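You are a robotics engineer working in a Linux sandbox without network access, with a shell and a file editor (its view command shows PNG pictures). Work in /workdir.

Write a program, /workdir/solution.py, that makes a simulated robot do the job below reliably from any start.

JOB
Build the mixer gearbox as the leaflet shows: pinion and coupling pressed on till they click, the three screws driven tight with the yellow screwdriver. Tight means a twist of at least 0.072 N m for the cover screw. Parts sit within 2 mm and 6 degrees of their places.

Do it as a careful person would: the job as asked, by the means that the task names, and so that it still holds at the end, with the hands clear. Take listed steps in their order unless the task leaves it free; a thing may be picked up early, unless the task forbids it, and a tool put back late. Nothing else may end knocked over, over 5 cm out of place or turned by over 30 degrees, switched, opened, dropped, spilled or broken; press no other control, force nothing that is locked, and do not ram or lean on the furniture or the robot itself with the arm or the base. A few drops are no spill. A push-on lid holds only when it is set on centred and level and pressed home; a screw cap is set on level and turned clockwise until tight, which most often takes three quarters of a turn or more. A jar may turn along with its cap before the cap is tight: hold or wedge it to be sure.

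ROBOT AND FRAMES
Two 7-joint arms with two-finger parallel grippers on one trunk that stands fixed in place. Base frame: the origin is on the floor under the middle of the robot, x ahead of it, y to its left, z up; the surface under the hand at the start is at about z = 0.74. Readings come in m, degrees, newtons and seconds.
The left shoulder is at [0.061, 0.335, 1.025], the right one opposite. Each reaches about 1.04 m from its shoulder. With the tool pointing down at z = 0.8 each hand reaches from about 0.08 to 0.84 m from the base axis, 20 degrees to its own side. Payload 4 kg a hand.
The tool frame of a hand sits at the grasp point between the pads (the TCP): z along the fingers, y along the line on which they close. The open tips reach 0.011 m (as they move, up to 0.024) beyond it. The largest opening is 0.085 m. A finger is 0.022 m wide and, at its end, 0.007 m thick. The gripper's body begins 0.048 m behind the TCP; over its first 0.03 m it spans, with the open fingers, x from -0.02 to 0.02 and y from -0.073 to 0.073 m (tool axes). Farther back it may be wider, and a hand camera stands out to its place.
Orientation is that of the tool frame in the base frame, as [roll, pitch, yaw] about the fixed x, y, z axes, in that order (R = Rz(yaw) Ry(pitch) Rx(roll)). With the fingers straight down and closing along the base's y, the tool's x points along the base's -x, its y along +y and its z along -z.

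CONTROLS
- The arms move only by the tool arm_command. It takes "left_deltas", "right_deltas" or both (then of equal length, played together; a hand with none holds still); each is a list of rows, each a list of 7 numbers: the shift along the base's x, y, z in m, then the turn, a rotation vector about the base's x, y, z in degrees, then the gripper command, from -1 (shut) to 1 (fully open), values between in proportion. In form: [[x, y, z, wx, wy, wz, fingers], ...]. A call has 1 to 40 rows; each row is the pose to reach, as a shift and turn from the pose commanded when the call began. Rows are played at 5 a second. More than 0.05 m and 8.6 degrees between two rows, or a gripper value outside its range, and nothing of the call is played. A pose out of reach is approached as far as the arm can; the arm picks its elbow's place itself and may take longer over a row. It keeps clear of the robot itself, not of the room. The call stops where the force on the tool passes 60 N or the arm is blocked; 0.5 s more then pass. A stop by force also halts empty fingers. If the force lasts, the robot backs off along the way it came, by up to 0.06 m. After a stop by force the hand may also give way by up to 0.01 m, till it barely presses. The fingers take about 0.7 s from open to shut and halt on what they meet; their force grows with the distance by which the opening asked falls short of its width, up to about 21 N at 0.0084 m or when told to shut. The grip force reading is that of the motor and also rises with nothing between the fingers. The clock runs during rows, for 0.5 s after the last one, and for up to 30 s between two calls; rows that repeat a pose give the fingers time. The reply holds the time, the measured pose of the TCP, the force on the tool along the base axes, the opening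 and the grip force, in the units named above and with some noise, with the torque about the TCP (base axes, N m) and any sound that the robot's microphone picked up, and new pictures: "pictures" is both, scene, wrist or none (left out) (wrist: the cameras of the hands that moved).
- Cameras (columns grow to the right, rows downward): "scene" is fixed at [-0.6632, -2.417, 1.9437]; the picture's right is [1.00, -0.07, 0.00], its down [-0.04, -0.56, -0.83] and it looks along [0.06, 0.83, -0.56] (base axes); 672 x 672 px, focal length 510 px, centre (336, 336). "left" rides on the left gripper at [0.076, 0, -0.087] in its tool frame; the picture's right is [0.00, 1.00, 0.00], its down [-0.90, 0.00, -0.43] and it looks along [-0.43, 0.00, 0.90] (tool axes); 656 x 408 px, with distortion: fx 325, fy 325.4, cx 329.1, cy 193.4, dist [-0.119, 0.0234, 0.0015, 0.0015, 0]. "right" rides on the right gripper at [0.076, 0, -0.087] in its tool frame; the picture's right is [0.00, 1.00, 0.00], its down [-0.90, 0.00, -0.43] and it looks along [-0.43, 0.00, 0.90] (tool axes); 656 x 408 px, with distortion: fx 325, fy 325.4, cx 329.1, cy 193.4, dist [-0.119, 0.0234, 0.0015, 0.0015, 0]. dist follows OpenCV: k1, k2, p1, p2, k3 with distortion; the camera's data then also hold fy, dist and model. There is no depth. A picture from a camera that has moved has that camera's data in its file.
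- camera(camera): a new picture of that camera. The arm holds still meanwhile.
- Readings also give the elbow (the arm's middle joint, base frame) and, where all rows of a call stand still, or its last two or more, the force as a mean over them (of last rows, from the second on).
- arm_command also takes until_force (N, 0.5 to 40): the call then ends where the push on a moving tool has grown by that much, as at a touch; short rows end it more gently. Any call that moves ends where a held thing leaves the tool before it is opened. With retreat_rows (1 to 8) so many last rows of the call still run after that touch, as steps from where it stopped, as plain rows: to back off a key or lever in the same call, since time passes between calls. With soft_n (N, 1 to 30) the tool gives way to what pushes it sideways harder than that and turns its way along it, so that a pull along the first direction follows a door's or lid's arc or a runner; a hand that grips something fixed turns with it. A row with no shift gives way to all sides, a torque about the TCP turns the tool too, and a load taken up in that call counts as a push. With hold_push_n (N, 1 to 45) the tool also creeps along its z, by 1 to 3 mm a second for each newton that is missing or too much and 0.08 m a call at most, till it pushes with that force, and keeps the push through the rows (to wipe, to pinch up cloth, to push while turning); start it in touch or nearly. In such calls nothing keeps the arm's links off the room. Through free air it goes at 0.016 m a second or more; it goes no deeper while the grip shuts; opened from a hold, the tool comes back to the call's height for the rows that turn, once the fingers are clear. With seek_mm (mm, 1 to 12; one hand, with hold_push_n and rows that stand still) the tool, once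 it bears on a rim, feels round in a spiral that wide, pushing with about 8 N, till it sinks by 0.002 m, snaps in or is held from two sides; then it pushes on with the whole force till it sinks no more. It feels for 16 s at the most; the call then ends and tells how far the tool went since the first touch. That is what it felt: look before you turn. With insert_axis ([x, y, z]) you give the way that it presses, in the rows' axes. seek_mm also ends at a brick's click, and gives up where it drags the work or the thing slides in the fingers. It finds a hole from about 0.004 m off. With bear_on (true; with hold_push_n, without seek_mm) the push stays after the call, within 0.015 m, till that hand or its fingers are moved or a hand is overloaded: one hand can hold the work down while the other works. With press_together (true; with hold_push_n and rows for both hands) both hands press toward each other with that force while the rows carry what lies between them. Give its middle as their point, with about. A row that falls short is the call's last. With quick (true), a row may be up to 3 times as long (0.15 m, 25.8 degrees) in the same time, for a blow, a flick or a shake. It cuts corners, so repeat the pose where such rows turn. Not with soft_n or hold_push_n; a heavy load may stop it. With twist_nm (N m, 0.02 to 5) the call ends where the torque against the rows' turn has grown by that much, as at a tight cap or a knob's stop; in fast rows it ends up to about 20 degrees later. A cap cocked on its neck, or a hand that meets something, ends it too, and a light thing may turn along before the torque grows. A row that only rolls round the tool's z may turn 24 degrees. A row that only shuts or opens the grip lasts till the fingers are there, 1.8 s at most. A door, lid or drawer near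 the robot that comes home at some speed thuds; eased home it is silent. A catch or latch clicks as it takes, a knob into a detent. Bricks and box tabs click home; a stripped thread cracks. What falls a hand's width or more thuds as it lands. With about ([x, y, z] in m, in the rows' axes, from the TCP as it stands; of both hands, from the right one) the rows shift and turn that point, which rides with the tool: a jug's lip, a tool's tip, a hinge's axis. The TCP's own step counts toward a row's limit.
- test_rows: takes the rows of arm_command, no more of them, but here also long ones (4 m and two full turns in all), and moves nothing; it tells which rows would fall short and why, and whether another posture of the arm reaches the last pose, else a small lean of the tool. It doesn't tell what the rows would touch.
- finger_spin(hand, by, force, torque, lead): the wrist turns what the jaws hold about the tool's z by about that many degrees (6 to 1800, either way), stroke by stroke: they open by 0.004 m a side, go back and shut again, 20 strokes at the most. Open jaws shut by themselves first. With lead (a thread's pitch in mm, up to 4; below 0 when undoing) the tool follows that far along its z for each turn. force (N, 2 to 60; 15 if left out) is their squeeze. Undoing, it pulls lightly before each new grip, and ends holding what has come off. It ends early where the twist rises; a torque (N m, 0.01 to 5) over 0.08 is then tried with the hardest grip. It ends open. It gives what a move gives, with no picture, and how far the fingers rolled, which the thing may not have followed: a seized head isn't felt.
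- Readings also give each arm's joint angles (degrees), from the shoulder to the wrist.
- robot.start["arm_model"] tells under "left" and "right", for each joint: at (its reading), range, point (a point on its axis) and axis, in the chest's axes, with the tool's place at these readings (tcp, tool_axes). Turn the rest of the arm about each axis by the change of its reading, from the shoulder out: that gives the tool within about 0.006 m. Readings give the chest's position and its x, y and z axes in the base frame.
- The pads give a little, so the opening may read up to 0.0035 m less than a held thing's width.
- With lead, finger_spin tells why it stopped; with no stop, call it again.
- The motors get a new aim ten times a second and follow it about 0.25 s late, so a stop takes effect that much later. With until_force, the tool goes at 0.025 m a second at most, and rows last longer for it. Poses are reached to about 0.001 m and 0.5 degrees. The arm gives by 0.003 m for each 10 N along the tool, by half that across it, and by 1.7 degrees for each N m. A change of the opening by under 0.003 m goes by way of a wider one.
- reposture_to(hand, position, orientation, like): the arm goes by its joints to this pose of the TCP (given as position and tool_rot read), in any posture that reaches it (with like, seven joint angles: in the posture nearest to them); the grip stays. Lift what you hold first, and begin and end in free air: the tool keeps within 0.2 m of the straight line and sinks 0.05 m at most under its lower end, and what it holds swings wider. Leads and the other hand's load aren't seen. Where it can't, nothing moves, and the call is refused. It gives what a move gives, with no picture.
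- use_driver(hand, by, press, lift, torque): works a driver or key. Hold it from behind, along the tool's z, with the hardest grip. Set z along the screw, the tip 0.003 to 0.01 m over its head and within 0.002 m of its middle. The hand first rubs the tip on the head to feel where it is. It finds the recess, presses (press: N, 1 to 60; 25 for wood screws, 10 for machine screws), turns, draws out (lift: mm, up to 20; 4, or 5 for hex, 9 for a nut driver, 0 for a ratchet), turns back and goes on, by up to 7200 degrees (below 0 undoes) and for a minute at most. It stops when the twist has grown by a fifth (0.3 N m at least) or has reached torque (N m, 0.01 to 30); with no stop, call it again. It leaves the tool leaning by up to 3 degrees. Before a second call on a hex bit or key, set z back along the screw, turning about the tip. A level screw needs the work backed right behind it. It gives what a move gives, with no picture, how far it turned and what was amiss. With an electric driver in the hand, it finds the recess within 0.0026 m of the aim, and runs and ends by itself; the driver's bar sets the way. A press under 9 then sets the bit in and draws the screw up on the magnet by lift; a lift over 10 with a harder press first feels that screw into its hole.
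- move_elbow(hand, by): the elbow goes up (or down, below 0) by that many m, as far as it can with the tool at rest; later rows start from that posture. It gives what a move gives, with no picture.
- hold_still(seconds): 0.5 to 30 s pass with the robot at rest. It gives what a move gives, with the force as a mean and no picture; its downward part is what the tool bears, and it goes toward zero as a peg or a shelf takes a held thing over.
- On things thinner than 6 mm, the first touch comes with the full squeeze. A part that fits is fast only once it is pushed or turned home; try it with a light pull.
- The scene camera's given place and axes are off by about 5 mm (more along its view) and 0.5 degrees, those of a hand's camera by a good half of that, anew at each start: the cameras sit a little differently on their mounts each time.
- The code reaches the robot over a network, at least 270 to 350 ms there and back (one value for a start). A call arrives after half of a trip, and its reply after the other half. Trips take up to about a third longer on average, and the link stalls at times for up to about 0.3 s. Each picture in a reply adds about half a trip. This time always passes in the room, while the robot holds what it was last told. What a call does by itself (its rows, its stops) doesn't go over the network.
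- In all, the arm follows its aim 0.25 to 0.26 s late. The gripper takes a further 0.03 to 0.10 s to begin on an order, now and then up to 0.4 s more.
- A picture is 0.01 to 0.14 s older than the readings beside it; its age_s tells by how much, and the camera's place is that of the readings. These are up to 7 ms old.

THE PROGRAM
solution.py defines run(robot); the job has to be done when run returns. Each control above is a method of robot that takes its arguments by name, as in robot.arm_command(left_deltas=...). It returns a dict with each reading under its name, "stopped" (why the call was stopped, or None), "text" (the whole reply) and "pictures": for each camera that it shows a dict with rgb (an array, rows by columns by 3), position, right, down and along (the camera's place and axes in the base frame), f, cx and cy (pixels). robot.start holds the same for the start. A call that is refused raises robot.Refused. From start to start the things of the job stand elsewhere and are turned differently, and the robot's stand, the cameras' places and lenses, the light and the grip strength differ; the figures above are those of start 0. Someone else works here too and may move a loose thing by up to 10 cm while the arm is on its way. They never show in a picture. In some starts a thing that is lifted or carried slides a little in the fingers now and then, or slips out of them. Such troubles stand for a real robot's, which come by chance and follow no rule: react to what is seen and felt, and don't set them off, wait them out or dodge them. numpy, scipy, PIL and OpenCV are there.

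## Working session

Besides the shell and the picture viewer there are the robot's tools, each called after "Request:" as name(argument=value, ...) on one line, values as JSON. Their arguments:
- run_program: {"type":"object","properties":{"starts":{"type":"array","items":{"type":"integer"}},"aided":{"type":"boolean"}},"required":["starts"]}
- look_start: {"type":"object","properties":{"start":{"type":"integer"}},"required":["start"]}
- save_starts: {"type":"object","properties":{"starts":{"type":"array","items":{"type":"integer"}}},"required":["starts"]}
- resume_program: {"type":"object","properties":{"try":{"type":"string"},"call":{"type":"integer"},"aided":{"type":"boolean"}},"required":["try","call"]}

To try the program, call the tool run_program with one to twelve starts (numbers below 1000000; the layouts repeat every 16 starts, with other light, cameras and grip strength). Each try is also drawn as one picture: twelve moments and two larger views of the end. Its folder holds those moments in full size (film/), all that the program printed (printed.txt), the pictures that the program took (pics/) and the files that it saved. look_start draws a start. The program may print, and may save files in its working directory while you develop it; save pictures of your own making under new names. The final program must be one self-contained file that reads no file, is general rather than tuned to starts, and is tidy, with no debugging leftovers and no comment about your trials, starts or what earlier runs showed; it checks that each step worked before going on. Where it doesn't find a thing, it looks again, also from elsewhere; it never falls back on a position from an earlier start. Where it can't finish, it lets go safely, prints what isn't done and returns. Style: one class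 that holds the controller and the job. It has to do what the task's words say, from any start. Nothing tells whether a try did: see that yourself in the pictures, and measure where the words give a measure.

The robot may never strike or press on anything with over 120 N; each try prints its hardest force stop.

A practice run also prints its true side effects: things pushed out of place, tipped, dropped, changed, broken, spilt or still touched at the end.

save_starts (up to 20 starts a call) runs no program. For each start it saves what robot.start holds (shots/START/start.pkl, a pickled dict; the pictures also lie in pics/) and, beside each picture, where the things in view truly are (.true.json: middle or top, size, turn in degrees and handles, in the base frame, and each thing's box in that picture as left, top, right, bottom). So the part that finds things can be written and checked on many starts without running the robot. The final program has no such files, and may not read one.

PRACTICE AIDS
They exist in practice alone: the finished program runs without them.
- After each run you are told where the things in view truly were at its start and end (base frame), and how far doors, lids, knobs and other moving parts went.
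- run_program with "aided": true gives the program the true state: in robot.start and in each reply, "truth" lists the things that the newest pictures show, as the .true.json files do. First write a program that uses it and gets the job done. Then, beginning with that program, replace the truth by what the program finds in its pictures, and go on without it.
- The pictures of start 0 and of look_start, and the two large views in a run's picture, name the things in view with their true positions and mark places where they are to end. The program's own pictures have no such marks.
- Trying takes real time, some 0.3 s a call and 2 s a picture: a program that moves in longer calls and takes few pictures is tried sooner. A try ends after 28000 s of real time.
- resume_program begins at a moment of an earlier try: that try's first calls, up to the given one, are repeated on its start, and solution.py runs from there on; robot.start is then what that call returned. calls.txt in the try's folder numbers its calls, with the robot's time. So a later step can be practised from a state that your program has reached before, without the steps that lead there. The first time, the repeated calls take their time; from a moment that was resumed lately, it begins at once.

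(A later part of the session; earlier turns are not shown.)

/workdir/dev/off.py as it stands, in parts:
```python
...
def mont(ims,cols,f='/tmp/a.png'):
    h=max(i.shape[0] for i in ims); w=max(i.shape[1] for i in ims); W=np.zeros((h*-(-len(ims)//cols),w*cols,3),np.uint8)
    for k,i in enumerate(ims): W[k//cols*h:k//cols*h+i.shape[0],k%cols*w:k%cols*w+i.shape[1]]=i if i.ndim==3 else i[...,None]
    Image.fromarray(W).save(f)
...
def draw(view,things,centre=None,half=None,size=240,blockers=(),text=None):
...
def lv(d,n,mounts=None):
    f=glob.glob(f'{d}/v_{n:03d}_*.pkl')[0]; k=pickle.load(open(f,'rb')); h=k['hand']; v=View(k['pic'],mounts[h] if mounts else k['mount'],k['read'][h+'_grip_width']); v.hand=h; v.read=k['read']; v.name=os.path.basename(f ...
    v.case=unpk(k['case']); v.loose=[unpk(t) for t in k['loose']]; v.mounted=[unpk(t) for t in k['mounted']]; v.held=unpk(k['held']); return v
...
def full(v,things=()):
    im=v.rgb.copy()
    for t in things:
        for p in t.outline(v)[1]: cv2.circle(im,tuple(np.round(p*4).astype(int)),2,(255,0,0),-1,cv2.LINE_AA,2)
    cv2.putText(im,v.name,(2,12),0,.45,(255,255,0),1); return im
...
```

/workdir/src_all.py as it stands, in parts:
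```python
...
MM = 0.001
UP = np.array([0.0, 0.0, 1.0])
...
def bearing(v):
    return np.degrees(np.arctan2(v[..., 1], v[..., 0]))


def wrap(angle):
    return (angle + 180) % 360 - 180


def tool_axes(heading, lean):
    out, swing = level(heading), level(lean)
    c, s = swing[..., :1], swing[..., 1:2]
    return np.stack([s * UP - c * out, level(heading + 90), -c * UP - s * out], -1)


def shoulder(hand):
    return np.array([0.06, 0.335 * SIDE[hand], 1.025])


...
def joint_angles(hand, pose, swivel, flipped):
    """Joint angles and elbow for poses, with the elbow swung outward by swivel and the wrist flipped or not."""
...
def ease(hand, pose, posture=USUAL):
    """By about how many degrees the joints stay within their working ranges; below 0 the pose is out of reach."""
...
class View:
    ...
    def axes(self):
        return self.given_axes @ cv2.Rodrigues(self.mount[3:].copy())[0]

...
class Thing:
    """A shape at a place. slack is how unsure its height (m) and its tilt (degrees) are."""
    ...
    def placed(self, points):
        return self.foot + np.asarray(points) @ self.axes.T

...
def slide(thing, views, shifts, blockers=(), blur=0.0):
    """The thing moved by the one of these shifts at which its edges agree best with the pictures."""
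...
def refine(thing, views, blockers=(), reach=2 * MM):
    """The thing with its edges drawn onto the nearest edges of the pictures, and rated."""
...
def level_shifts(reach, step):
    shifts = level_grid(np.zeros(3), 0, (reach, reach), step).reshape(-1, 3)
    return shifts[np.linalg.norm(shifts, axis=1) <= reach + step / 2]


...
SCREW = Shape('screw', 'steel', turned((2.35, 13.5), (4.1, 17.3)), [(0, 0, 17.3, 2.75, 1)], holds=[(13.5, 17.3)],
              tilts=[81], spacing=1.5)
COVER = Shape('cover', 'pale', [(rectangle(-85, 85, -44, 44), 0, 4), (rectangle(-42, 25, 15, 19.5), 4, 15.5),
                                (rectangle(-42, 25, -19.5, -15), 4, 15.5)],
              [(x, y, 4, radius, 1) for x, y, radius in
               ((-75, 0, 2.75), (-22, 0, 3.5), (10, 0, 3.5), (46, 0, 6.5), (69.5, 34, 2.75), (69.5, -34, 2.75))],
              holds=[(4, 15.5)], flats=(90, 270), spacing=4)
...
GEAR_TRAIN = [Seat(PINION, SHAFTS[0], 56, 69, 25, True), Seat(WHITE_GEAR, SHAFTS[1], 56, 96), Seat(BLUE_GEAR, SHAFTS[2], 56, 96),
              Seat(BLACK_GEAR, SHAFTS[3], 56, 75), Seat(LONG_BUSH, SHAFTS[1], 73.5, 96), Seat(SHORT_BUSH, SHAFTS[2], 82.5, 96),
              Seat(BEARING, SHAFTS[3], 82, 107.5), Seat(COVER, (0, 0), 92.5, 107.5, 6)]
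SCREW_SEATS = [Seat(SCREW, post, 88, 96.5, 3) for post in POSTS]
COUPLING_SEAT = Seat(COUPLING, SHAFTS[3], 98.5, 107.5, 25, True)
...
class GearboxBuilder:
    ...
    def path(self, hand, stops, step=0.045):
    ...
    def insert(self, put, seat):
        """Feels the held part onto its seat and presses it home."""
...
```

```bash
cd /workdir && grep -E "MOUNTED|TIGHT|END|gauged|  S v|grasp|!!|twist" runs/022_start13/log.txt | cut -c1-230 | head -90; for s in 0 1 2 3 5; do grep -E "END" runs/022_start$s/log.txt; done
```

```text
   grasp r277/0 w 39.2/39.0 open 53 held [-0.   0.  27.9] plan [-0.   0.  28.4] q [-2 40  0 73  0 67 98]
MOUNTED cover t145 rt246 #49
   grasp r207/0 w 9.4/8.2 open 22 held [-0.3 -0.  35.6] plan [ 0.  -0.  35.7] q [  4  26  19  98 -10  57  38]
MOUNTED screw t192 rt288 #74
   grasp r174/5 w 9.2/8.2 open 22 held [-1.9  0.  35.7] plan [-1.3  0.  36.6] q [ 32  56  21  41 -18  80   2]
MOUNTED screw t233 rt326 #94
   grasp r186/0 w 8.7/8.2 open 22 held [-0.9  0.  37.3] plan [ 0.   0.  35.7] q [ 20  54  20  44 -16  83  14]
MOUNTED screw t272 rt362 #114
   grasp r85/55(0, True) w 33.0/33.0 open 47 held [ 74.3  -0.  141.7] plan [ 75.   -0.  142.3] q [  34   43   -1   97 -137  -82   32]
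   gauged [ 75.4  -0.9 141.6]
     #140 t329 arm_command r {'hold_push_n': 6, 'twist_nm': 0.1} [ 582.4  -22.3 1016.2] F [-0.1, 0.3, 4.7] T [0.02, 0.01, 0.0] w33.0 q [  19   39  -46   76 -119  -76  -94]  []
   S v31 tip [ 0.2 -1.  -0.1] rz 856.2 held [ 75.8  -2.4 141.2] hd -50 ln -31.4 sw 31 F [-0.1, 0.3, 4.7] T 0.0   scr [ 0.  -0.2] 77.0 0.86 0
     #151 t348 arm_command r {'hold_push_n': 6, 'twist_nm': 0.1} [ 582.5  -19.6 1015.7] F [0.1, -0.3, 5.6] T [-0.15, 0.04, -0.05] w33.0 q [  22   38  -43   76 -121  -74  -93]  []
   S v32 tip [ 0.2 -1.  -0.2] rz 856.1 held [ 76.2  -4.4 140.8] hd -50 ln -31.9 sw 27 F [0.1, -0.3, 5.6] T -0.05   scr [ 0.  -0.2] -14.0 0.859 0
     #161 t367 arm_command r {'hold_push_n': 6, 'twist_nm': 0.1} [ 584.2  -20.4 1015.7] F [1.1, 0.0, 4.3] T [-0.12, 0.1, 0.01] w33.0 q [  22   38  -40   76 -123  -73  -92]  []
   S v33 tip [ 0.2 -1.1  0. ] rz 855.9 held [ 76.5  -4.8 140.5] hd -50 ln -31.4 sw 27 F [1.1, 0.0, 4.3] T 0.01   scr [ 0.  -0.2] -104.0 0.859 0
     #169 t383 arm_command r {'hold_push_n': 6, 'twist_nm': 0.1} [ 582.4  -19.2 1015.5] F [0.9, 0.6, 4.9] T [-0.03, -0.14, -0.04] w32.8 q [  24   37  -37   76 -124  -72  -92]  []
   S v34 tip [-0.1 -1.1  0.2] rz 855.8 held [ 76.4  -5.2 140.4] hd -50 ln -32.0 sw 25 F [0.9, 0.6, 4.9] T -0.04   scr [ 0.  -0.2] 165.0 0.859 0
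     #181 t404 arm_command r {'hold_push_n': 6, 'twist_nm': 0.1} [ 584.3  -19.9 1015.4] F [-0.6, -1.3, 4.1] T [-0.06, -0.07, 0.02] w32.8 q [  25   36  -35   77 -126  -70  -91]  []
   S v35 tip [ 0.3 -1.  -0.2] rz 855.7 held [ 77.7  -5.4 139.9] hd -50 ln -31.9 sw 22 F [-0.6, -1.3, 4.1] T 0.02   scr [ 0.  -0.2] 80.0 0.859 0
     #190 t421 arm_command r {'hold_push_n': 6, 'twist_nm': 0.1} [ 584.1  -18.  1015. ] F [-0.2, -0.4, 5.4] T [-0.14, 0.05, 0.03] w32.8 q [  27   36  -32   76 -127  -70  -91]  []
   S v36 tip [ 0.2 -1.  -0.2] rz 855.5 held [ 78.2  -6.6 139.5] hd -50 ln -32.4 sw 20 F [-0.2, -0.4, 5.4] T 0.03   scr [ 0.  -0.2] -16.0 0.859 0
     #203 t444 arm_command r {'hold_push_n': 6, 'twist_nm': 0.1} [ 584.5  -17.7 1014.8] F [-0.3, -1.3, 3.6] T [-0.16, 0.02, -0.01] w32.8 q [  19   41  -50   76 -116  -77  -96]  []
   S v37 tip [ 0.2 -0.7 -0.1] rz 855.3 held [ 78.4  -7.8 139.1] hd -50 ln -32.4 sw 34 F [-0.3, -1.3, 3.6] T -0.01   scr [ 0.  -0.2] -107.0 0.858 0
     #214 t464 arm_command r {'hold_push_n': 6, 'twist_nm': 0.1} [ 584.4  -15.5 1014.3] F [0.2, -0.6, 5.5] T [-0.03, 0.02, 0.01] w32.3 q [  21   40  -46   76 -117  -76  -96]  []
   S v38 tip [ 0.2 -1.1 -0.1] rz 855.2 held [ 78.9  -9.5 138.6] hd -50 ln -33.0 sw 32 F [0.2, -0.6, 5.5] T 0.01   scr [ 0.  -0.2] 163.0 0.858 0
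     #222 t480 arm_command r {'hold_push_n': 6, 'twist_nm': 0.1} [ 585.7  -15.4 1013.9] F [0.4, -1.5, 3.9] T [-0.28, 0.03, 0.0] w32.3 q [  22   39  -42   76 -120  -74  -94]  []
   S v39 tip [ 0.1 -1.1 -0.3] rz 855.0 held [ 79.5 -10.2 138.1] hd -50 ln -32.8 sw 28 F [0.4, -1.5, 3.9] T 0.0   scr [ 0.  -0.2] 75.0 0.858 0
     #232 t498 arm_command r {'hold_push_n': 6, 'twist_nm': 0.1} [ 584.1  -14.6 1013.6] F [-0.4, -1.5, 6.2] T [-0.31, 0.0, -0.01] w32.3 q [  24   38  -39   77 -121  -72  -94]  []
   S v40 tip [ 0.1 -1.1 -0. ] rz 854.8 held [ 79.6 -10.  137.8] hd -50 ln -33.5 sw 26 F [-0.4, -1.5, 6.2] T -0.01   scr [ 0.  -0.2] -18.0 0.858 0
     #244 t520 arm_command r {'hold_push_n': 6, 'twist_nm': 0.1} [ 586.2  -15.3 1013.7] F [0.7, -1.8, 5.5] T [-0.26, -0.02, -0.03] w31.9 q [  25   38  -36   76 -123  -72  -93]  []
   S v41 tip [-0.2 -1.  -0.1] rz 854.6 held [ 80.4  -9.3 137.6] hd -50 ln -32.9 sw 24 F [0.7, -1.8, 5.5] T -0.03   scr [ 0.  -0.2] -107.0 0.858 0
     #254 t538 arm_command r {'hold_push_n': 6, 'twist_nm': 0.1} [ 583.3  -15.3 1013.3] F [0.2, -1.2, 4.9] T [-0.21, 0.1, -0.01] w31.9 q [  28   36  -33   77 -124  -70  -94]  []
   S v42 tip [ 0. -1. -0.] rz 854.5 held [ 80.3  -8.7 137.4] hd -50 ln -34.0 sw 21 F [0.2, -1.2, 4.9] T -0.01   scr [ 0.  -0.2] 159.0 0.857 0
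     #262 t554 arm_command r {'hold_push_n': 6, 'twist_nm': 0.1} [ 585.8  -15.5 1016.5] F [-0.6, -0.5, 6.2] T [-0.13, 0.04, 0.02] w31.9 q [  28   36  -31   77 -126  -69  -91]  []
   S v43 tip [-0.6  2.   1.5] rz 854.3 held [ 83.3  -7.2 137.5] hd -50 ln -33.4 sw 20 F [-0.6, -0.5, 6.2] T 0.02 MISS  scr [ 0.  -0.2] 65.0 0.857 0
     #272 t572 arm_command r {'hold_push_n': 6, 'twist_nm': 0.1} [ 584.   -18.9 1013.1] F [0.4, -0.7, 4.1] T [-0.12, -0.03, -0.01] w31.9 q [  29   35  -28   79 -126  -67  -92]  []
   S v44 tip [ 0.3 -1.1 -0.9] rz 854.3 held [ 83.6  -6.1 136.3] hd -50 ln -34.6 sw 19 F [0.4, -0.7, 4.1] T -0.01   scr [ 0.  -0.2] -20.0 0.857 0
     #281 t590 arm_command r {'hold_push_n': 6, 'twist_nm': 0.1} [ 584.2  -18.8 1012.7] F [-0.6, -0.6, 6.0] T [-0.14, 0.08, 0.0] w31.4 q [  29   36  -30   78 -125  -69  -93]  []
   S v45 tip [ 0.  -1.1 -0.6] rz 853.8 held [ 84.2  -4.9 135.6] hd -50 ln -34.8 sw 19 F [-0.6, -0.6, 6.0] T 0.0   scr [ 0.  -0.2] -112.0 0.857 0
     #289 t606 arm_command r {'hold_push_n': 6, 'twist_nm': 0.1} [ 582.9  -19.2 1012.5] F [-0.2, -0.1, 4.1] T [-0.12, -0.03, 0.01] w31.4 q [  28   35  -31   80 -124  -68  -94]  []
   S v46 tip [-0.2 -0.7 -0.2] rz 853.5 held [ 84.3  -5.3 135.4] hd -50 ln -35.1 sw 20 F [-0.2, -0.1, 4.1] T 0.01   scr [ 0.  -0.2] 159.0 0.857 0
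     #297 t622 arm_command r {'hold_push_n': 6, 'twist_nm': 0.1} [ 583.5  -18.7 1012.3] F [-0.2, -0.7, 6.3] T [-0.15, 0.06, -0.03] w31.4 q [  28   36  -32   79 -123  -69  -95]  []
   S v47 tip [ 0.3 -0.8 -0.2] rz 853.3 held [ 85.1  -5.2 134.9] hd -50 ln -35.5 sw 21 F [-0.2, -0.7, 6.3] T -0.03   scr [ 0.  -0.2] 69.0 0.856 0
     #306 t640 arm_command r {'hold_push_n': 6, 'twist_nm': 0.1} [ 583.5  -20.3 1012.1] F [-0.3, -1.2, 6.3] T [-0.16, -0.01, 0.0] w31.4 q [  27   36  -34   80 -122  -70  -95]  []
   S v48 tip [-0.1 -1.2 -0.2] rz 853.1 held [ 85.5  -3.9 134.6] hd -50 ln -35.4 sw 22 F [-0.3, -1.2, 6.3] T 0.0   scr [ 0.  -0.2] -22.0 0.856 0
     #314 t656 arm_command r {'hold_push_n': 6, 'twist_nm': 0.1} [ 583.8  -20.  1011.8] F [-1.0, -1.2, 5.8] T [-0.22, -0.01, -0.01] w31.4 q [  28   36  -33   80 -122  -69  -96]  []
   S v49 tip [ 0.4 -1.1 -0.2] rz 852.9 held [ 86.4  -4.  133.9] hd -50 ln -35.9 sw 21 F [-1.0, -1.2, 5.8] T -0.01   scr [ 0.  -0.2] -112.0 0.856 0
     #326 t678 arm_command r {'hold_push_n': 6, 'twist_nm': 0.1} [ 584.7  -20.6 1011.7] F [-0.2, -2.2, 5.4] T [-0.25, 0.08, 0.0] w31.4 q [  28   36  -32   80 -122  -69  -96]  []
   S v50 tip [ 0.3 -0.7 -0.4] rz 852.7 held [ 87.8  -4.  133.3] hd -50 ln -36.0 sw 20 F [-0.2, -2.2, 5.4] T 0.0   scr [ 0.  -0.2] 157.0 0.856 0
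     #335 t695 arm_command r {'hold_push_n': 6, 'twist_nm': 0.1} [ 584.2  -21.3 1011.2] F [-0.6, -0.7, 5.0] T [-0.15, 0.02, -0.04] w31.4 q [  28   35  -32   81 -121  -68  -96]  []
   S v51 tip [ 0.4 -1.  -0.6] rz 852.4 held [ 89.4  -3.8 132.3] hd -50 ln -36.8 sw 20 F [-0.6, -0.7, 5.0] T -0.04   scr [ 0.  -0.2] 70.0 0.856 0
     #344 t713 arm_command r {'hold_push_n': 6, 'twist_nm': 0.1} [ 583.8  -21.5 1011. ] F [-0.4, -1.9, 5.2] T [-0.19, 0.07, 0.0] w31.4 q [  27   36  -34   81 -120  -69  -98]  []
   S v52 tip [ 0.2 -1.1 -0.4] rz 852.0 held [ 90.1  -3.2 131.6] hd -50 ln -37.2 sw 22 F [-0.4, -1.9, 5.2] T 0.0   scr [ 0.  -0.2] -22.0 0.855 0
     #356 t735 arm_command r {'hold_push_n': 6, 'twist_nm': 0.1} [ 583.4  -20.7 1010.9] F [-0.3, -0.6, 6.4] T [-0.2, 0.03, -0.01] w31.4 q [  28   36  -32   82 -120  -69  -98]  []
   S v53 tip [ 0.6 -0.8 -0.1] rz 851.7 held [ 91.   -3.1 131. ] hd -50 ln -37.9 sw 21 F [-0.3, -0.6, 6.4] T -0.01   scr [ 0.  -0.2] -113.0 0.855 0
     #363 t750 arm_command r {'hold_push_n': 6, 'twist_nm': 0.1} [ 583.2  -21.7 1010.5] F [1.1, 0.2, 5.7] T [-0.16, 0.0, 0.02] w31.4 q [  24   38  -41   82 -114  -73 -101]  []
   S v54 tip [ 0.3 -0.9 -0.3] rz 851.6 held [ 91.7  -2.7 130.4] hd -50 ln -38.1 sw 27 F [1.1, 0.2, 5.7] T 0.02   scr [ 0.  -0.2] 159.0 0.855 0
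     #375 t770 arm_command r {'hold_push_n': 6, 'twist_nm': 0.1} [ 582.2  -29.5 1010.3] F [0.6, -0.3, 0.0] T [-0.04, 0.11, 0.09] w31.4 q [ -21   46  -80  100 -109  -43  -41] stopped in row 7 (right hand): the torque grew by the am
   S v55 tip [ 0.5  0.2 -0.5] rz 851.3 held [ 93.   -3.7 129.7] hd 11 ln -38.8 sw 53 F [0.6, -0.3, 0.0] T 0.09  stopped in row 7 (right hand): the torque grew by the amount scr [ 0.  -0.2] 131.0 0.855 0
     #382 t781 arm_command r {'hold_push_n': 6, 'twist_nm': 0.1} [ 581.6  -26.8 1010.1] F [-0.2, -0.1, -0.1] T [-0.09, 0.03, -0.04] w31.4 q [-18  49 -85 102 -96 -54 -59] stopped in row 8 (right hand): the torque grew by the amount
   S v56 tip [ 0.7  0.4 -0.5] rz 851.0 held [ 94.8  -4.  128.7] hd 3 ln -39.4 sw 58 F [-0.2, -0.1, -0.1] T -0.04  stopped in row 8 (right hand): the torque grew by the amount scr [ 0.  -0.2] 124.0 0.855 0
     #390 t794 arm_command r {'hold_push_n': 6, 'twist_nm': 0.1} [ 580.6  -27.3 1009.8] F [0.4, -0.1, 0.2] T [-0.14, -0.03, -0.02] w31.4 q [-15  54 -91 103 -88 -65 -70] stopped in row 9 (right hand): the torque grew by the amount 
   S v57 tip [ 0.9  0.2 -0.2] rz 850.7 held [ 95.4  -4.1 127.9] hd -4 ln -40.3 sw 65 F [0.4, -0.1, 0.2] T -0.02  stopped in row 9 (right hand): the torque grew by the amount scr [ 0.  -0.2] 117.0 0.855 0
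     #398 t808 arm_command r {'hold_push_n': 6, 'twist_nm': 0.1} [ 579.8  -26.5 1009.8] F [-0.1, -0.7, 1.0] T [-0.14, -0.05, -0.05] w31.4 q [-11  53 -89 102 -86 -70 -79] stopped in row 10 (right hand): the torque grew by the amoun
   S v58 tip [ 0.4 -0.2  0.1] rz 850.5 held [ 95.4  -3.  127.8] hd -11 ln -40.4 sw 63 F [-0.1, -0.7, 1.0] T -0.05  stopped in row 10 (right hand): the torque grew by the amoun scr [ 0.  -0.2] 109.0 0.855 0
     #408 t825 arm_command r {'hold_push_n': 6, 'twist_nm': 0.1} [ 580.6  -25.9 1009.6] F [0.8, 0.2, 1.0] T [0.04, -0.1, -0.05] w31.4 q [ -6  49 -82 100 -88 -70 -87] stopped in row 11 (right hand): the torque grew by the amount as
   S v59 tip [ 1.  -0.3 -0. ] rz 850.4 held [ 96.3  -3.1 127.2] hd -19 ln -40.8 sw 56 F [0.8, 0.2, 1.0] T -0.05  stopped in row 11 (right hand): the torque grew by the amoun scr [ 0.  -0.2] 104.0 0.855 0
     #415 t838 arm_command r {'hold_push_n': 6, 'twist_nm': 0.1} [ 581.   -23.8 1009.8] F [0.5, -0.5, 1.3] T [-0.02, -0.08, -0.01] w31.4 q [ -2  49 -81  98 -89 -75 -92] stopped in row 12 (right hand): the torque grew by the amount
   S v60 tip [ 0.6 -0.3  0.3] rz 850.3 held [ 96.4  -3.3 127.1] hd -24 ln -40.5 sw 56 F [0.5, -0.5, 1.3] T -0.01  stopped in row 12 (right hand): the torque grew by the amoun scr [ 0.  -0.2] 98.0 0.855 0
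     #421 t851 arm_command r {'hold_push_n': 6, 'twist_nm': 0.1} [ 582.2  -23.5 1009.8] F [0.9, -0.7, 1.3] T [-0.15, -0.25, -0.02] w31.4 q [  2  46 -74  95 -92 -76 -96] stopped in row 12 (right hand): the torque grew by the amount
   S v61 tip [ 0.8 -0.5  0.1] rz 850.3 held [ 97.2  -2.6 126.6] hd -30 ln -40.6 sw 50 F [0.9, -0.7, 1.3] T -0.02  stopped in row 12 (right hand): the torque grew by the amoun scr [ 0.  -0.2] 89.0 0.855 0
     #431 t869 arm_command r {'hold_push_n': 6, 'twist_nm': 0.1} [ 583.3  -23.3 1009.7] F [0.7, -0.5, 1.4] T [-0.18, -0.11, -0.05] w31.4 q [   8   47  -70   91  -93  -82 -103] stopped in row 13 (right hand): the torque grew by the
   S v62 tip [ 1.1 -0.6 -0.2] rz 850.2 held [ 98.8  -2.8 125.7] hd -40 ln -41.1 sw 49 F [0.7, -0.5, 1.4] T -0.05  stopped in row 13 (right hand): the torque grew by the amoun scr [ 0.  -0.2] 80.0 0.855 0
     #439 t882 arm_command r {'hold_push_n': 6, 'twist_nm': 0.1} [ 584.9  -34.1 1009.6] F [-0.4, -1.1, 1.2] T [-0.04, 0.02, 0.06] w31.4 q [ -26   72 -104   90 -112  -62    4] stopped in row 3 (right hand): the torque grew by the a
   S v63 tip [0.2 0.8 0.3] rz 850.0 held [ 98.7  -2.8 125.4] hd 42 ln -41.9 sw 90 F [-0.4, -1.1, 1.2] T 0.06  stopped in row 3 (right hand): the torque grew by the amount scr [ 0.  -0.2] 73.0 0.855 0
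     #447 t893 arm_command r {'hold_push_n': 6, 'twist_nm': 0.1} [ 583.1  -31.8 1009.5] F [-0.2, -0.2, 1.2] T [0.0, 0.13, 0.06] w31.9 q [ -26   69 -102   95 -106  -58  -10] stopped in row 4 (right hand): the torque grew by the amo
   S v64 tip [0.5 1.  0.1] rz 850.0 held [ 99.5  -3.3 124.8] hd 34 ln -42.0 sw 86 F [-0.2, -0.2, 1.2] T 0.06  stopped in row 4 (right hand): the torque grew by the amount scr [ 0.  -0.2] 65.0 0.855 0
     #454 t904 arm_command r {'hold_push_n': 6, 'twist_nm': 0.1} [ 582.1  -32.2 1009.5] F [-0.1, -0.6, 0.2] T [0.0, 0.11, -0.01] w31.9 q [ -25   70 -104   99  -96  -60  -25] stopped in row 5 (right hand): the torque grew by the am
   S v65 tip [0.4 0.5 0.1] rz 850.0 held [100.3  -4.  124.4] hd 27 ln -42.6 sw 87 F [-0.1, -0.6, 0.2] T -0.01  stopped in row 5 (right hand): the torque grew by the amount scr [ 0.  -0.2] 60.0 0.855 0
     #461 t914 arm_command r {'hold_push_n': 6, 'twist_nm': 0.1} [ 581.   -29.8 1009.1] F [0.7, -0.3, -0.4] T [0.03, 0.15, -0.01] w31.9 q [ -25   67 -102  102  -93  -60  -35] stopped in row 6 (right hand): the torque grew by the a
   S v66 tip [0.7 0.7 0. ] rz 849.9 held [100.6  -5.6 123.7] hd 21 ln -42.6 sw 83 F [0.7, -0.3, -0.4] T -0.01  stopped in row 6 (right hand): the torque grew by the amount scr [ 0.  -0.2] 55.0 0.855 0
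     #469 t926 arm_command r {'hold_push_n': 6, 'twist_nm': 0.1} [ 579.1  -28.4 1009.1] F [-0.6, 0.9, -0.2] T [0.08, 0.14, 0.01] w32.6 q [-24  63 -99 104 -90 -58 -45] stopped in row 6 (right hand): the torque grew by the amount as
   S v67 tip [0.9 0.4 0.3] rz 849.8 held [100.9  -7.6 123.4] hd 15 ln -43.0 sw 79 F [-0.6, 0.9, -0.2] T 0.01  stopped in row 6 (right hand): the torque grew by the amount scr [0.  0.8] 52.0 0.855 0
     #481 t945 arm_command r {'hold_push_n': 6, 'twist_nm': 0.1} [ 577.1  -26.3 1008.2] F [1.3, 0.0, -0.2] T [0.04, 0.06, 0.05] w33.2 q [-23  60 -96 105 -89 -57 -52] stopped in row 7 (right hand): the torque grew by the amount ask
   S v68 tip [1.2 0.7 0.7] rz 849.8 held [ 99.1  -9.8 123.1] hd 12 ln -42.9 sw 74 F [1.3, 0.0, -0.2] T 0.05  stopped in row 7 (right hand): the torque grew by the amount scr [0.  0.8] 50.0 0.855 0
     #493 t964 arm_command r {'hold_push_n': 6, 'twist_nm': 0.1} [ 577.   -22.  1007.7] F [0.6, 0.2, 0.0] T [0.0, -0.02, 0.0] w33.7 q [-20  58 -94 106 -85 -60 -62] stopped in row 8 (right hand): the torque grew by the amount asked
   S v69 tip [ 1.1  0.6 -0. ] rz 849.9 held [100.3 -11.6 122.1] hd 5 ln -42.9 sw 70 F [0.6, 0.2, 0.0] T 0.0  stopped in row 8 (right hand): the torque grew by the amount scr [0.  0.8] 50.0 0.855 0
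     #501 t977 arm_command r {'hold_push_n': 6, 'twist_nm': 0.1} [ 576.2  -19.9 1007.4] F [0.7, -0.2, 0.8] T [-0.1, -0.07, 0.0] w34.1 q [-17  53 -90 106 -86 -59 -70] stopped in row 8 (right hand): the torque grew by the amount ask
   S v70 tip [1.  0.4 0.6] rz 849.8 held [ 99.4 -12.6 121.9] hd 0 ln -42.8 sw 64 F [0.7, -0.2, 0.8] T 0.0  stopped in row 8 (right hand): the torque grew by the amount scr [0.  0.8] 50.0 0.855 0
END t742 rt874
END t768 rt827
END t983 rt1101
END t769 rt911
END t842 rt955
```

```bash
cd /workdir && cat > /tmp/c1.py <<'E'
import sys; sys.path.insert(0,'/workdir/dev')
from off import *
np.set_printoptions(precision=1)
def truthposts(v):
    c=[q for q in v.read.get('truth',[]) if q['name']=='gear case']
    return c and c[0]
for s in (0,1,2,3,5,7,13):
    d=f'runs/022_start{s}'; out=[]
    fs=[f for f in sorted(glob.glob(d+'/v_*.pkl')) if 'inspect' in f or (s==13 and ('stroke' in f or 'gauge' in f))]
    if s==13: fs=fs[:6]+fs[6::8]
    y0=None
    for f in fs:
        n=int(os.path.basename(f)[2:5]); v=lv(d,n); q=truthposts(v)
        if not q: continue
        names=[t.shape.name for t in v.mounted]
        seats=GEAR_TRAIN+SCREW_SEATS+[COUPLING_SEAT]
        if s==13: seats=seats[7:]
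        k=len(v.mounted); new=[Thing(seats[k].shape,v.case.placed(np.array([*seats[k].xy,seats[k].height])*MM),v.case.axes)] if 'inspect' in f else []
        m=v.mounted+new; cov=[t for t in m if t.shape is COVER]
        lm=cov[0] if cov else v.case
        bl=[t for t in m+[v.case] if t is not lm]+([v.held] if v.held else [])
        fit=refine(slide(lm,[v],level_shifts(3*MM,.75*MM),bl),[v],bl)
        e0=(v.case.foot-q['centre'])[:2]*1e3; e=(fit.foot-q['centre'])[:2]*1e3
        dy=lambda t:wrap(2*(bearing(t.axes[:,0])-q['yaw']+90))/2
        out.append('%s%d %s m%.2f e%.0f old %s %.1f new %s %.1f'%(v.hand[0],n,lm.shape.name,fit.match,fit.evidence,e0,wrap(4*dy(v.case))/4,e,wrap(4*dy(fit))/4))
    print(s); print('\n'.join(out))
print(q)
E
python /tmp/c1.py; grep -n -B3 -A3 "posture" runs/022_start1/log.txt | cut -c1-260 | head -30
```

```text
0
l19 case m0.34 e9 old [-0.6  0.6] -0.1 new [-0.9  0.9] -0.4
l22 case m0.33 e8 old [-0.6  0.6] -0.1 new [-1.4  0.4] -0.4
l25 case m0.30 e7 old [0.4 0.6] -0.1 new [-0.4  0.7] -0.5
l28 case m0.32 e7 old [-0.6  0.6] -0.1 new [-0.9  0.7] -0.1
r31 case m0.27 e6 old [-0.6  0.6] -0.1 new [-0.9 -0.8] -0.1
l34 case m0.31 e7 old [-0.6  0.6] -0.1 new [-0.9  0.7] -0.2
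r37 case m0.25 e5 old [-0.6  1.6] -0.1 new [-0.5 -0.2] -0.4
r41 cover m0.76 e29 old [-0.6  1.6] -0.1 new [-1.   0.1] 0.5
l44 cover m0.72 e26 old [-0.6  1.6] -0.1 new [-0.   0.2] 0.6
r47 cover m0.77 e29 old [-0.6  0.6] -0.1 new [-0.7 -0.5] 0.2
r50 cover m0.77 e28 old [-0.6  0.6] -0.1 new [-1.1  0. ] -0.3
r53 cover m0.77 e28 old [-0.6  0.6] -0.1 new [-0.5  0.2] -0.3
1
l19 case m0.31 e7 old [-0.4  1.3] -0.1 new [-0.8  1.4] -0.3
l22 case m0.28 e6 old [-1.4  1.3] -0.1 new [-1.2  1.4] -0.5
l25 case m0.27 e6 old [0.6 1.3] -0.1 new [-0.3  1.1] -0.5
l28 case m0.28 e6 old [0.6 1.3] -0.1 new [-0.2  1.9] -0.4
l31 case m0.26 e6 old [-0.4  1.3] -0.1 new [-1.   1.9] -0.5
r43 case m0.28 e6 old [-0.4  2.3] -0.1 new [-1.1  0.6] -0.3
l46 case m0.27 e6 old [-0.4  2.3] -0.1 new [-0.8  2.1] -0.6
r49 cover m0.75 e28 old [-0.4  2.3] -0.1 new [-0.3  1.4] -0.1
l52 cover m0.75 e28 old [-0.4  1.3] -0.1 new [-0.4  0.1] 0.0
l55 cover m0.76 e28 old [-0.4  1.3] -0.1 new [-0.6  0.1] -0.0
r58 cover m0.74 e27 old [-0.4  1.3] -0.1 new [-0.9  1.6] -0.4
r61 cover m0.75 e27 old [-0.4  1.3] -0.1 new [-0.4  0.7] -0.2
2
l19 case m0.31 e8 old [0.1 0.7] 0.0 new [-0.6  1. ] -0.3
l23 case m0.30 e7 old [0.1 0.7] 0.0 new [-1.   1.1] -0.3
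r26 case m0.32 e8 old [1.1 0.7] 0.0 new [-0.2  0.6] -0.1
l29 case m0.32 e8 old [1.1 0.7] 0.0 new [-0.1  1.8] -0.2
l32 case m0.28 e6 old [-0.9  0.7] 0.0 new [-0.8  1.1] -0.4
r35 case m0.27 e6 old [0.1 1.7] 0.0 new [-0.8  0.2] -0.1
r38 case m0.31 e7 old [0.1 0.7] 0.0 new [-0.8 -0.5] -0.2
r41 cover m0.30 e8 old [1.1 0.7] 0.0 new [-1.3  1.1] -0.6
l45 cover m0.73 e27 old [1.1 0.7] 0.0 new [ 0.8 -0.4] 1.1
r48 cover m0.75 e27 old [0.1 1.7] 0.0 new [0.  0.4] 0.5
l71 cover m0.72 e26 old [0.1 1.7] 0.0 new [-0.1  1.3] 0.1
r74 cover m0.74 e26 old [0.1 1.7] 0.0 new [-0.3  0.9] 0.0
3
r19 case m0.34 e9 old [ 0.6 -0.6] -0.0 new [-0.1 -1.4] -0.0
r22 case m0.32 e8 old [ 0.6 -0.6] -0.0 new [-0.1 -1.6] -0.1
r25 case m0.30 e7 old [ 1.6 -0.6] -0.0 new [ 0.2 -1.7] -0.0
r28 case m0.31 e7 old [ 1.6 -0.6] -0.0 new [ 0.2 -1.6] -0.1
r40 case m0.30 e7 old [ 1.6 -0.6] -0.0 new [ 0.  -1.7] -0.2
r43 case m0.33 e8 old [ 1.6 -0.6] -0.0 new [ 0.1 -1.8] -0.0
r46 case m0.32 e7 old [ 1.6 -0.6] -0.0 new [ 0.  -2.2] -0.1
r58 cover m0.76 e28 old [ 0.6 -0.6] -0.0 new [ 0.8 -2.3] -0.8
r61 cover m0.74 e27 old [0.6 0.4] -0.0 new [ 0.3 -1.1] -0.1
r64 cover m0.75 e27 old [0.6 0.4] -0.0 new [ 1.4 -1.1] 0.1
r67 cover m0.75 e27 old [0.6 0.4] -0.0 new [ 0.8 -1. ] 0.0
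r71 cover m0.75 e27 old [0.6 0.4] -0.0 new [ 1.3 -1.1] -0.3
5
l19 case m0.32 e8 old [-0.2  1. ] -0.0 new [-0.4  1.3] -0.3
r23 case m0.34 e9 old [-0.2  1. ] -0.0 new [-0.7  0.5] -0.0
l26 case m0.29 e7 old [0.8 1. ] -0.0 new [0.2 1.7] -0.3
l29 case m0.30 e7 old [-0.2  1. ] -0.0 new [-0.1  1.2] -0.0
l32 case m0.28 e6 old [-0.2  1. ] -0.0 new [-0.   1.5] -0.0
l35 case m0.27 e6 old [-0.2  1. ] -0.0 new [-0.9  1.6] -0.2
r38 case m0.31 e7 old [-0.2  1. ] -0.0 new [-1.1 -0.1] -0.1
r41 cover m0.69 e25 old [-0.2  2. ] -0.0 new [-0.4  0.6] 0.7
r44 cover m0.69 e25 old [-1.2  1. ] -0.0 new [0.  1.5] 0.3
r47 cover m0.67 e24 old [-1.2  1. ] -0.0 new [0.1 1.5] 0.4
r50 cover m0.68 e25 old [-0.2  1. ] -0.0 new [0.3 1. ] 0.2
l55 cover m0.75 e27 old [-0.2  1. ] -0.0 new [0.6 0.5] 0.1
7
l19 case m0.33 e8 old [-0.6  0.4] -0.1 new [-1.   0.8] -0.4
l22 case m0.34 e8 old [0.4 0.4] -0.1 new [-0.2  0.2] -0.3
l35 case m0.33 e8 old [-0.6  0.4] -0.1 new [-1.   0.9] -0.3
l38 case m0.33 e8 old [0.4 0.4] -0.1 new [-0.4  1.1] -0.4
r41 case m0.31 e7 old [-0.6  1.4] -0.1 new [-1.7 -0.4] -0.3
l44 case m0.33 e8 old [-0.6  1.4] -0.1 new [-0.7  1.4] -0.2
l47 case m0.32 e7 old [-0.6  0.4] -0.1 new [-1.2  1. ] -0.4
r50 cover m0.76 e28 old [-0.6  1.4] -0.1 new [0.2 0.2] 0.4
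l53 cover m0.73 e27 old [-0.6  0.4] -0.1 new [-1.3  0. ] -0.3
l56 cover m0.73 e26 old [-0.6  0.4] -0.1 new [-0.7  0.1] 0.0
13
r19 cover m0.78 e29 old [-0.   0.2] -0.0 new [ 0.  -1.5] 0.3
r22 cover m0.78 e29 old [-0.   0.2] -0.0 new [ 0.9 -1.5] -0.1
r25 cover m0.77 e29 old [-0.   0.2] -0.0 new [-0.5 -0.8] -0.4
r28 cover m0.76 e28 old [-0.   0.2] -0.0 new [-0.2 -1.1] -0.3
r30 cover m0.75 e14 old [-0.   0.2] -0.0 new [-1.1 -1.1] -0.5
r31 cover m0.63 e21 old [-0.   0.2] -0.0 new [-0.8 -1.6] -0.3
r32 cover m0.64 e21 old [-0.   0.2] -0.0 new [-1.  -1.7] -0.2
r40 cover m0.62 e20 old [-0.   0.2] -0.0 new [-0.7 -1.6] -0.2
r48 cover m0.65 e21 old [-0.   0.2] -0.0 new [-0.9 -1.6] -0.2
r56 cover m0.72 e11 old [-0.   0.2] -0.0 new [-1.  -0.7] -0.3
r64 cover m0.80 e8 old [-0.   0.2] -0.0 new [-0.9 -0.8] -0.3
r72 cover m0.69 e17 old [-0.  -0.8] -0.0 new [-1.1 -2.5] -0.5
r80 cover m0.48 e3 old [-0.  -0.8] -0.0 new [-0.2 -1.1] -0.1
r88 cover m0.50 e3 old [-0.  -0.8] -0.0 new [-1.3 -1.3] 0.6
{'name': 'gear case', 'centre': [0.59, -0.1, 0.802], 'size': [0.17, 0.09, 0.096], 'yaw': -90.0, 'tilt': 0, 'foot_top_z': [0.754, 0.85]}
34-stock cov(62,-235)31 scr(-130,-266)t86 14 bea(-89,200)25 cou(-86,73)13 scr(-49,120)7 scr(-121,-141)6 scr(106,-82)6 sho(-196,-162)t75 8
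35-   seen v40 short bush m0.54 e7.5 err [ 0.3  0.7 -1.2] tilt 93/90
36-   grasp r325/-5 w 12.2/12.2 open 26 held [-12.8   0.   23.2] plan [-12.2   0.   22.5] q [ 10  21 -34 112  20  48 125]
37:  !! set_down #146 v40: the arm cannot change its posture: it found no way there; nothing moved
38-     #150 t418 arm_command r {'until_force': 1.5} [433.6 187.3 776.8] F [0.9, 0.7, 2.0] T [-0.01, 0.01, 0.0] w12.2 q [  82   81   10   45 -130  -86   53] stopped in row 10 (right hand): the force on the tool changed by as much as was asked; the commanded []
39-   set down r95/65 [447.  180.2 753.9]
40:     #155 t437 reposture_to r {} [ 519.7 -269.9 1029.4] F [0.4, -0.1, -0.6] T [-0.01, 0.01, 0.01] w45.9 q [-12  25 -30  81  12  77 -18]  []
41-   seen v41 short bush m0.77 e8.4 err [-0.   1.1 -0.4] tilt 0/0
42-   grasp r96/0 w 12.1/12.3 open 26 held [-0.4 -0.  27.3] plan [ 0.  -0.  27.1] q [ 46  54 -20  48  16  80 -91]
43-     #169 t475 arm_command r {'hold_push_n': 8, 'seek_mm': 3} [590.3  39.3 863. ] F [0.8, -1.4, 0.7] T [0.03, 0.02, 0.0] w12.1 q [ 28  56 -17  52  14  73 -82] stopped in row 5 (right hand): it sank and bears again, or is held from two sides; the commanded p
```

```bash
cd /workdir && cat > /tmp/c2.py <<'E'
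import sys; sys.path.insert(0,'/workdir/dev')
from off import *
d='runs/022_start13'
print([os.path.basename(f) for f in sorted(glob.glob(d+'/v_*.pkl')) if 'gauge' in f])
ims=[full(lv(d,30)),full(lv(d,31))]
z=[]
for n in (30,31,63,56):
    v=lv(d,n); s=[t for t in v.mounted if t.shape is SCREW][0]
    z.append(draw(v,[s],centre=s.middle+.01*UP,half=.028,size=328,blockers=[t for t in v.mounted if t is not s]))
mont(ims+[np.hstack(z[:2]),np.hstack(z[2:])],2)
E
python /tmp/c2.py
```

```text
['v_030_drive-gauge_bit.pkl', 'v_071_drive-gauge_bit.pkl', 'v_095_drive-gauge_bit.pkl']
```

View /tmp/a.png

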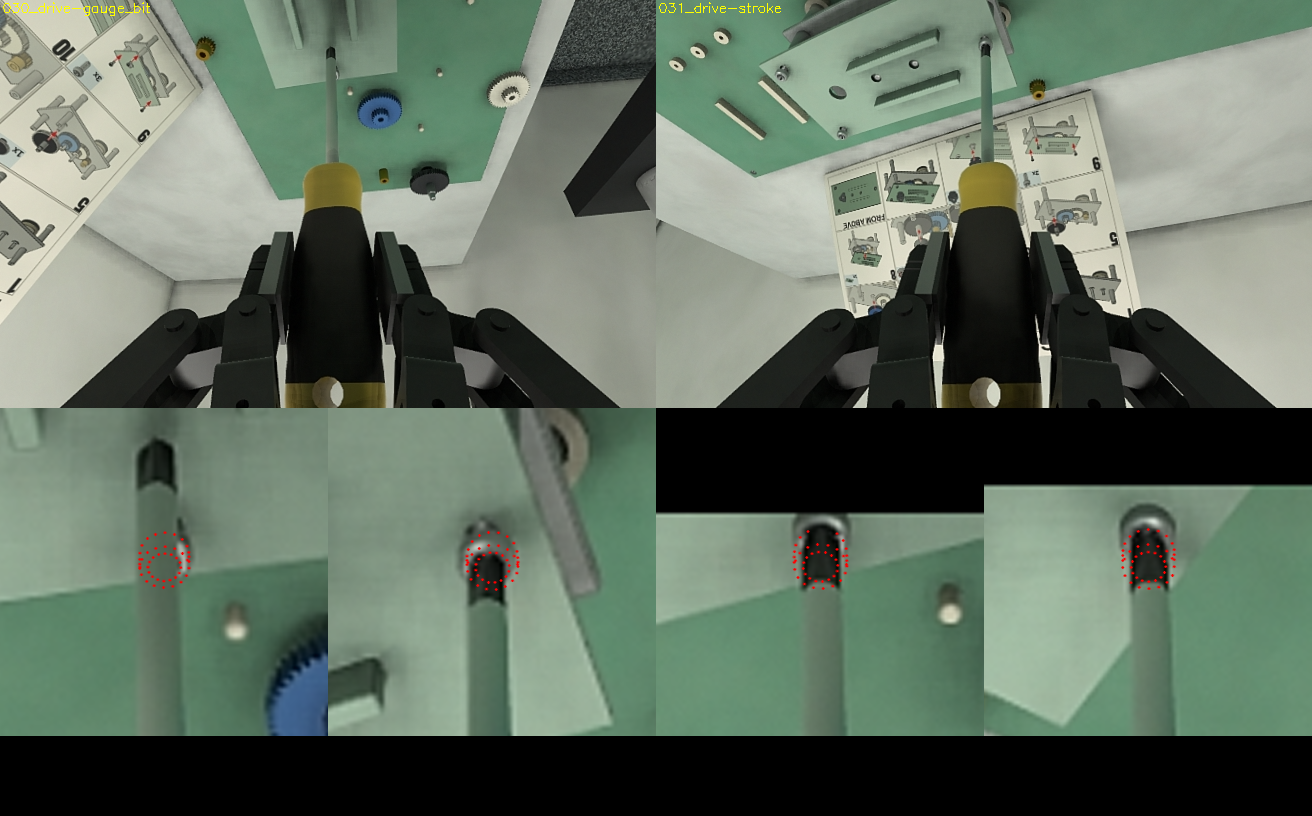

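```bash
cd /workdir && cat > /tmp/k1.py <<'E'
import sys; sys.path.insert(0,'/workdir/dev')
from off import *
np.set_printoptions(precision=0)
for hand,tip in (('right',(.69,.075)),('right',(.59,-.025)),('right',(.456,-.12)),('right',(.456,-.17))):
    tip=np.array([*tip,.868]); rad=bearing(tip-shoulder(hand)); print(hand,tip[:2]*1000,np.linalg.norm((tip-shoulder(hand))[:2]))
    for sw in (0,20,40,60,80,100):
        row=[]
        for hd in (50,25,0,-25,-50):
            pose=np.array([*tip-tool_axes(np.array(rad+hd),np.array(-31.))@[.078,0,.149],rad+hd,-31]); q,e=joint_angles(hand,pose,sw,True)
            row.append('%4.0f(%3.0f %4.0f %4.0f %4.0f)'%(ease(hand,pose,(sw,True)),q[1],q[4],q[5],q[6]))
        print(sw,*row)
E
python /tmp/k1.py
```

```text
right [690.  75.] 0.7516648189186453
0    9( 55  153  -81   62)    3( 43  162  -59   38)  -15( 40  180  -51    0)    3( 43 -162  -59  -38)    9( 55 -153  -81  -62)
20   -8( 55  173  -79   57)  -10( 45 -175  -58   26)   10( 42 -155  -53  -14)   26( 45 -139  -64  -48)    9( 55 -133  -85  -67)
40   -2( 58 -167  -80   51)   13( 50 -152  -61   15)   33( 47 -132  -60  -24)   32( 50 -119  -72  -54)    9( 58 -114  -89  -70)
60    9( 61 -147  -82   45)   32( 56 -131  -67    6)   38( 55 -113  -69  -31)   32( 56 -101  -81  -58)    9( 61  -95  -95  -71)
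80    9( 66 -127  -86   41)   32( 64 -112  -75    1)   38( 63  -95  -80  -34)   32( 64  -84  -91  -58)    9( 66  -75 -101  -71)
100    9( 70 -108  -91   38)   32( 71  -94  -85   -1)   38( 71  -79  -91  -33)   23( 71  -66 -100  -56)    9( 70  -56 -106  -68)
right [590. -25.] 0.6140032573203501
0   16( 31  149  -64   76)    9( 24  156  -46   47)  -15( 21  180  -37   -0)    9( 24 -156  -46  -47)   16( 31 -149  -64  -76)
20   -5( 34  170  -59   61)  -10( 28 -175  -43   25)   16( 26 -149  -42  -24)   32( 28 -133  -55  -63)   35( 34 -130  -73  -87)
40   -2( 42 -167  -59   45)   17( 37 -148  -48    4)   39( 36 -126  -53  -41)   49( 37 -116  -68  -73)   51( 42 -114  -84  -94)
60   20( 51 -145  -65   31)   38( 48 -127  -59  -10)   55( 47 -110  -67  -49)   52( 48 -102  -82  -78)   29( 51  -99  -97  -98)
80   38( 61 -127  -74   21)   54( 60 -111  -72  -18)   59( 59  -97  -82  -53)   29( 60  -89  -98  -80)    2( 61  -85 -111  -99)
100   51( 71 -111  -86   14)   49( 71  -97  -87  -22)   27( 71  -85  -99  -53)   -2( 71  -76 -113  -77)  -25( 71  -69 -124  -95)
right [ 456. -120.] 0.4506007101636659
0    1( 11  145  -58   88)  -15(  4  151  -41   57)  -21(  0  180  -32    0)  -15(  4 -151  -41  -57)    1( 11 -145  -58  -88)
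20   -1( 18  166  -51   68)  -14( 15 -179  -37   28)    6( 14 -147  -37  -32)    8( 15 -130  -53  -77)   15( 18 -130  -70 -102)
40   -5( 31 -170  -50   45)   15( 29 -150  -42   -1)   34( 28 -126  -51  -52)   20( 29 -117  -69  -88)   16( 31 -118  -85 -113)
60   17( 44 -148  -57   24)   35( 42 -130  -54  -20)   35( 42 -114  -67  -63)   20( 42 -109  -86  -96)   16( 44 -109 -101 -120)
80   33( 57 -132  -68    9)   48( 55 -117  -70  -31)   35( 54 -106  -85  -70)   16( 55 -102 -104 -101)  -13( 57 -102 -119 -125)
100   45( 69 -120  -83   -2)   49( 67 -108  -87  -39)   17( 66 -100 -103  -74)  -21( 67  -96 -123 -104)  -48( 69  -95 -136 -128)
right [ 456. -170.] 0.429
0   -5(  9  145  -58   89)  -20(  1  150  -42   58)  -17(  3 -180  -32   -0)  -20(  1 -150  -42  -58)   -5(  9 -145  -58  -89)
20   -0( 17  165  -51   69)  -15( 14  180  -37   29)    6( 14 -147  -37  -33)    6( 14 -131  -54  -78)   12( 17 -130  -71 -104)
40   -6( 30 -171  -50   46)   14( 28 -151  -41   -0)   34( 28 -127  -51  -53)   24( 28 -118  -70  -90)   21( 30 -119  -86 -115)
60   16( 44 -149  -56   24)   34( 42 -131  -54  -20)   36( 41 -115  -67  -65)   24( 42 -110  -87  -98)   20( 44 -111 -102 -122)
80   32( 57 -133  -67    8)   43( 55 -119  -69  -32)   36( 54 -108  -85  -72)   14( 55 -105 -105 -104)  -15( 57 -105 -119 -128)
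100   43( 68 -122  -82   -3)   43( 66 -110  -87  -41)   17( 65 -103 -104  -77)  -23( 66 -100 -124 -108)  -50( 68 -100 -137 -133)
```

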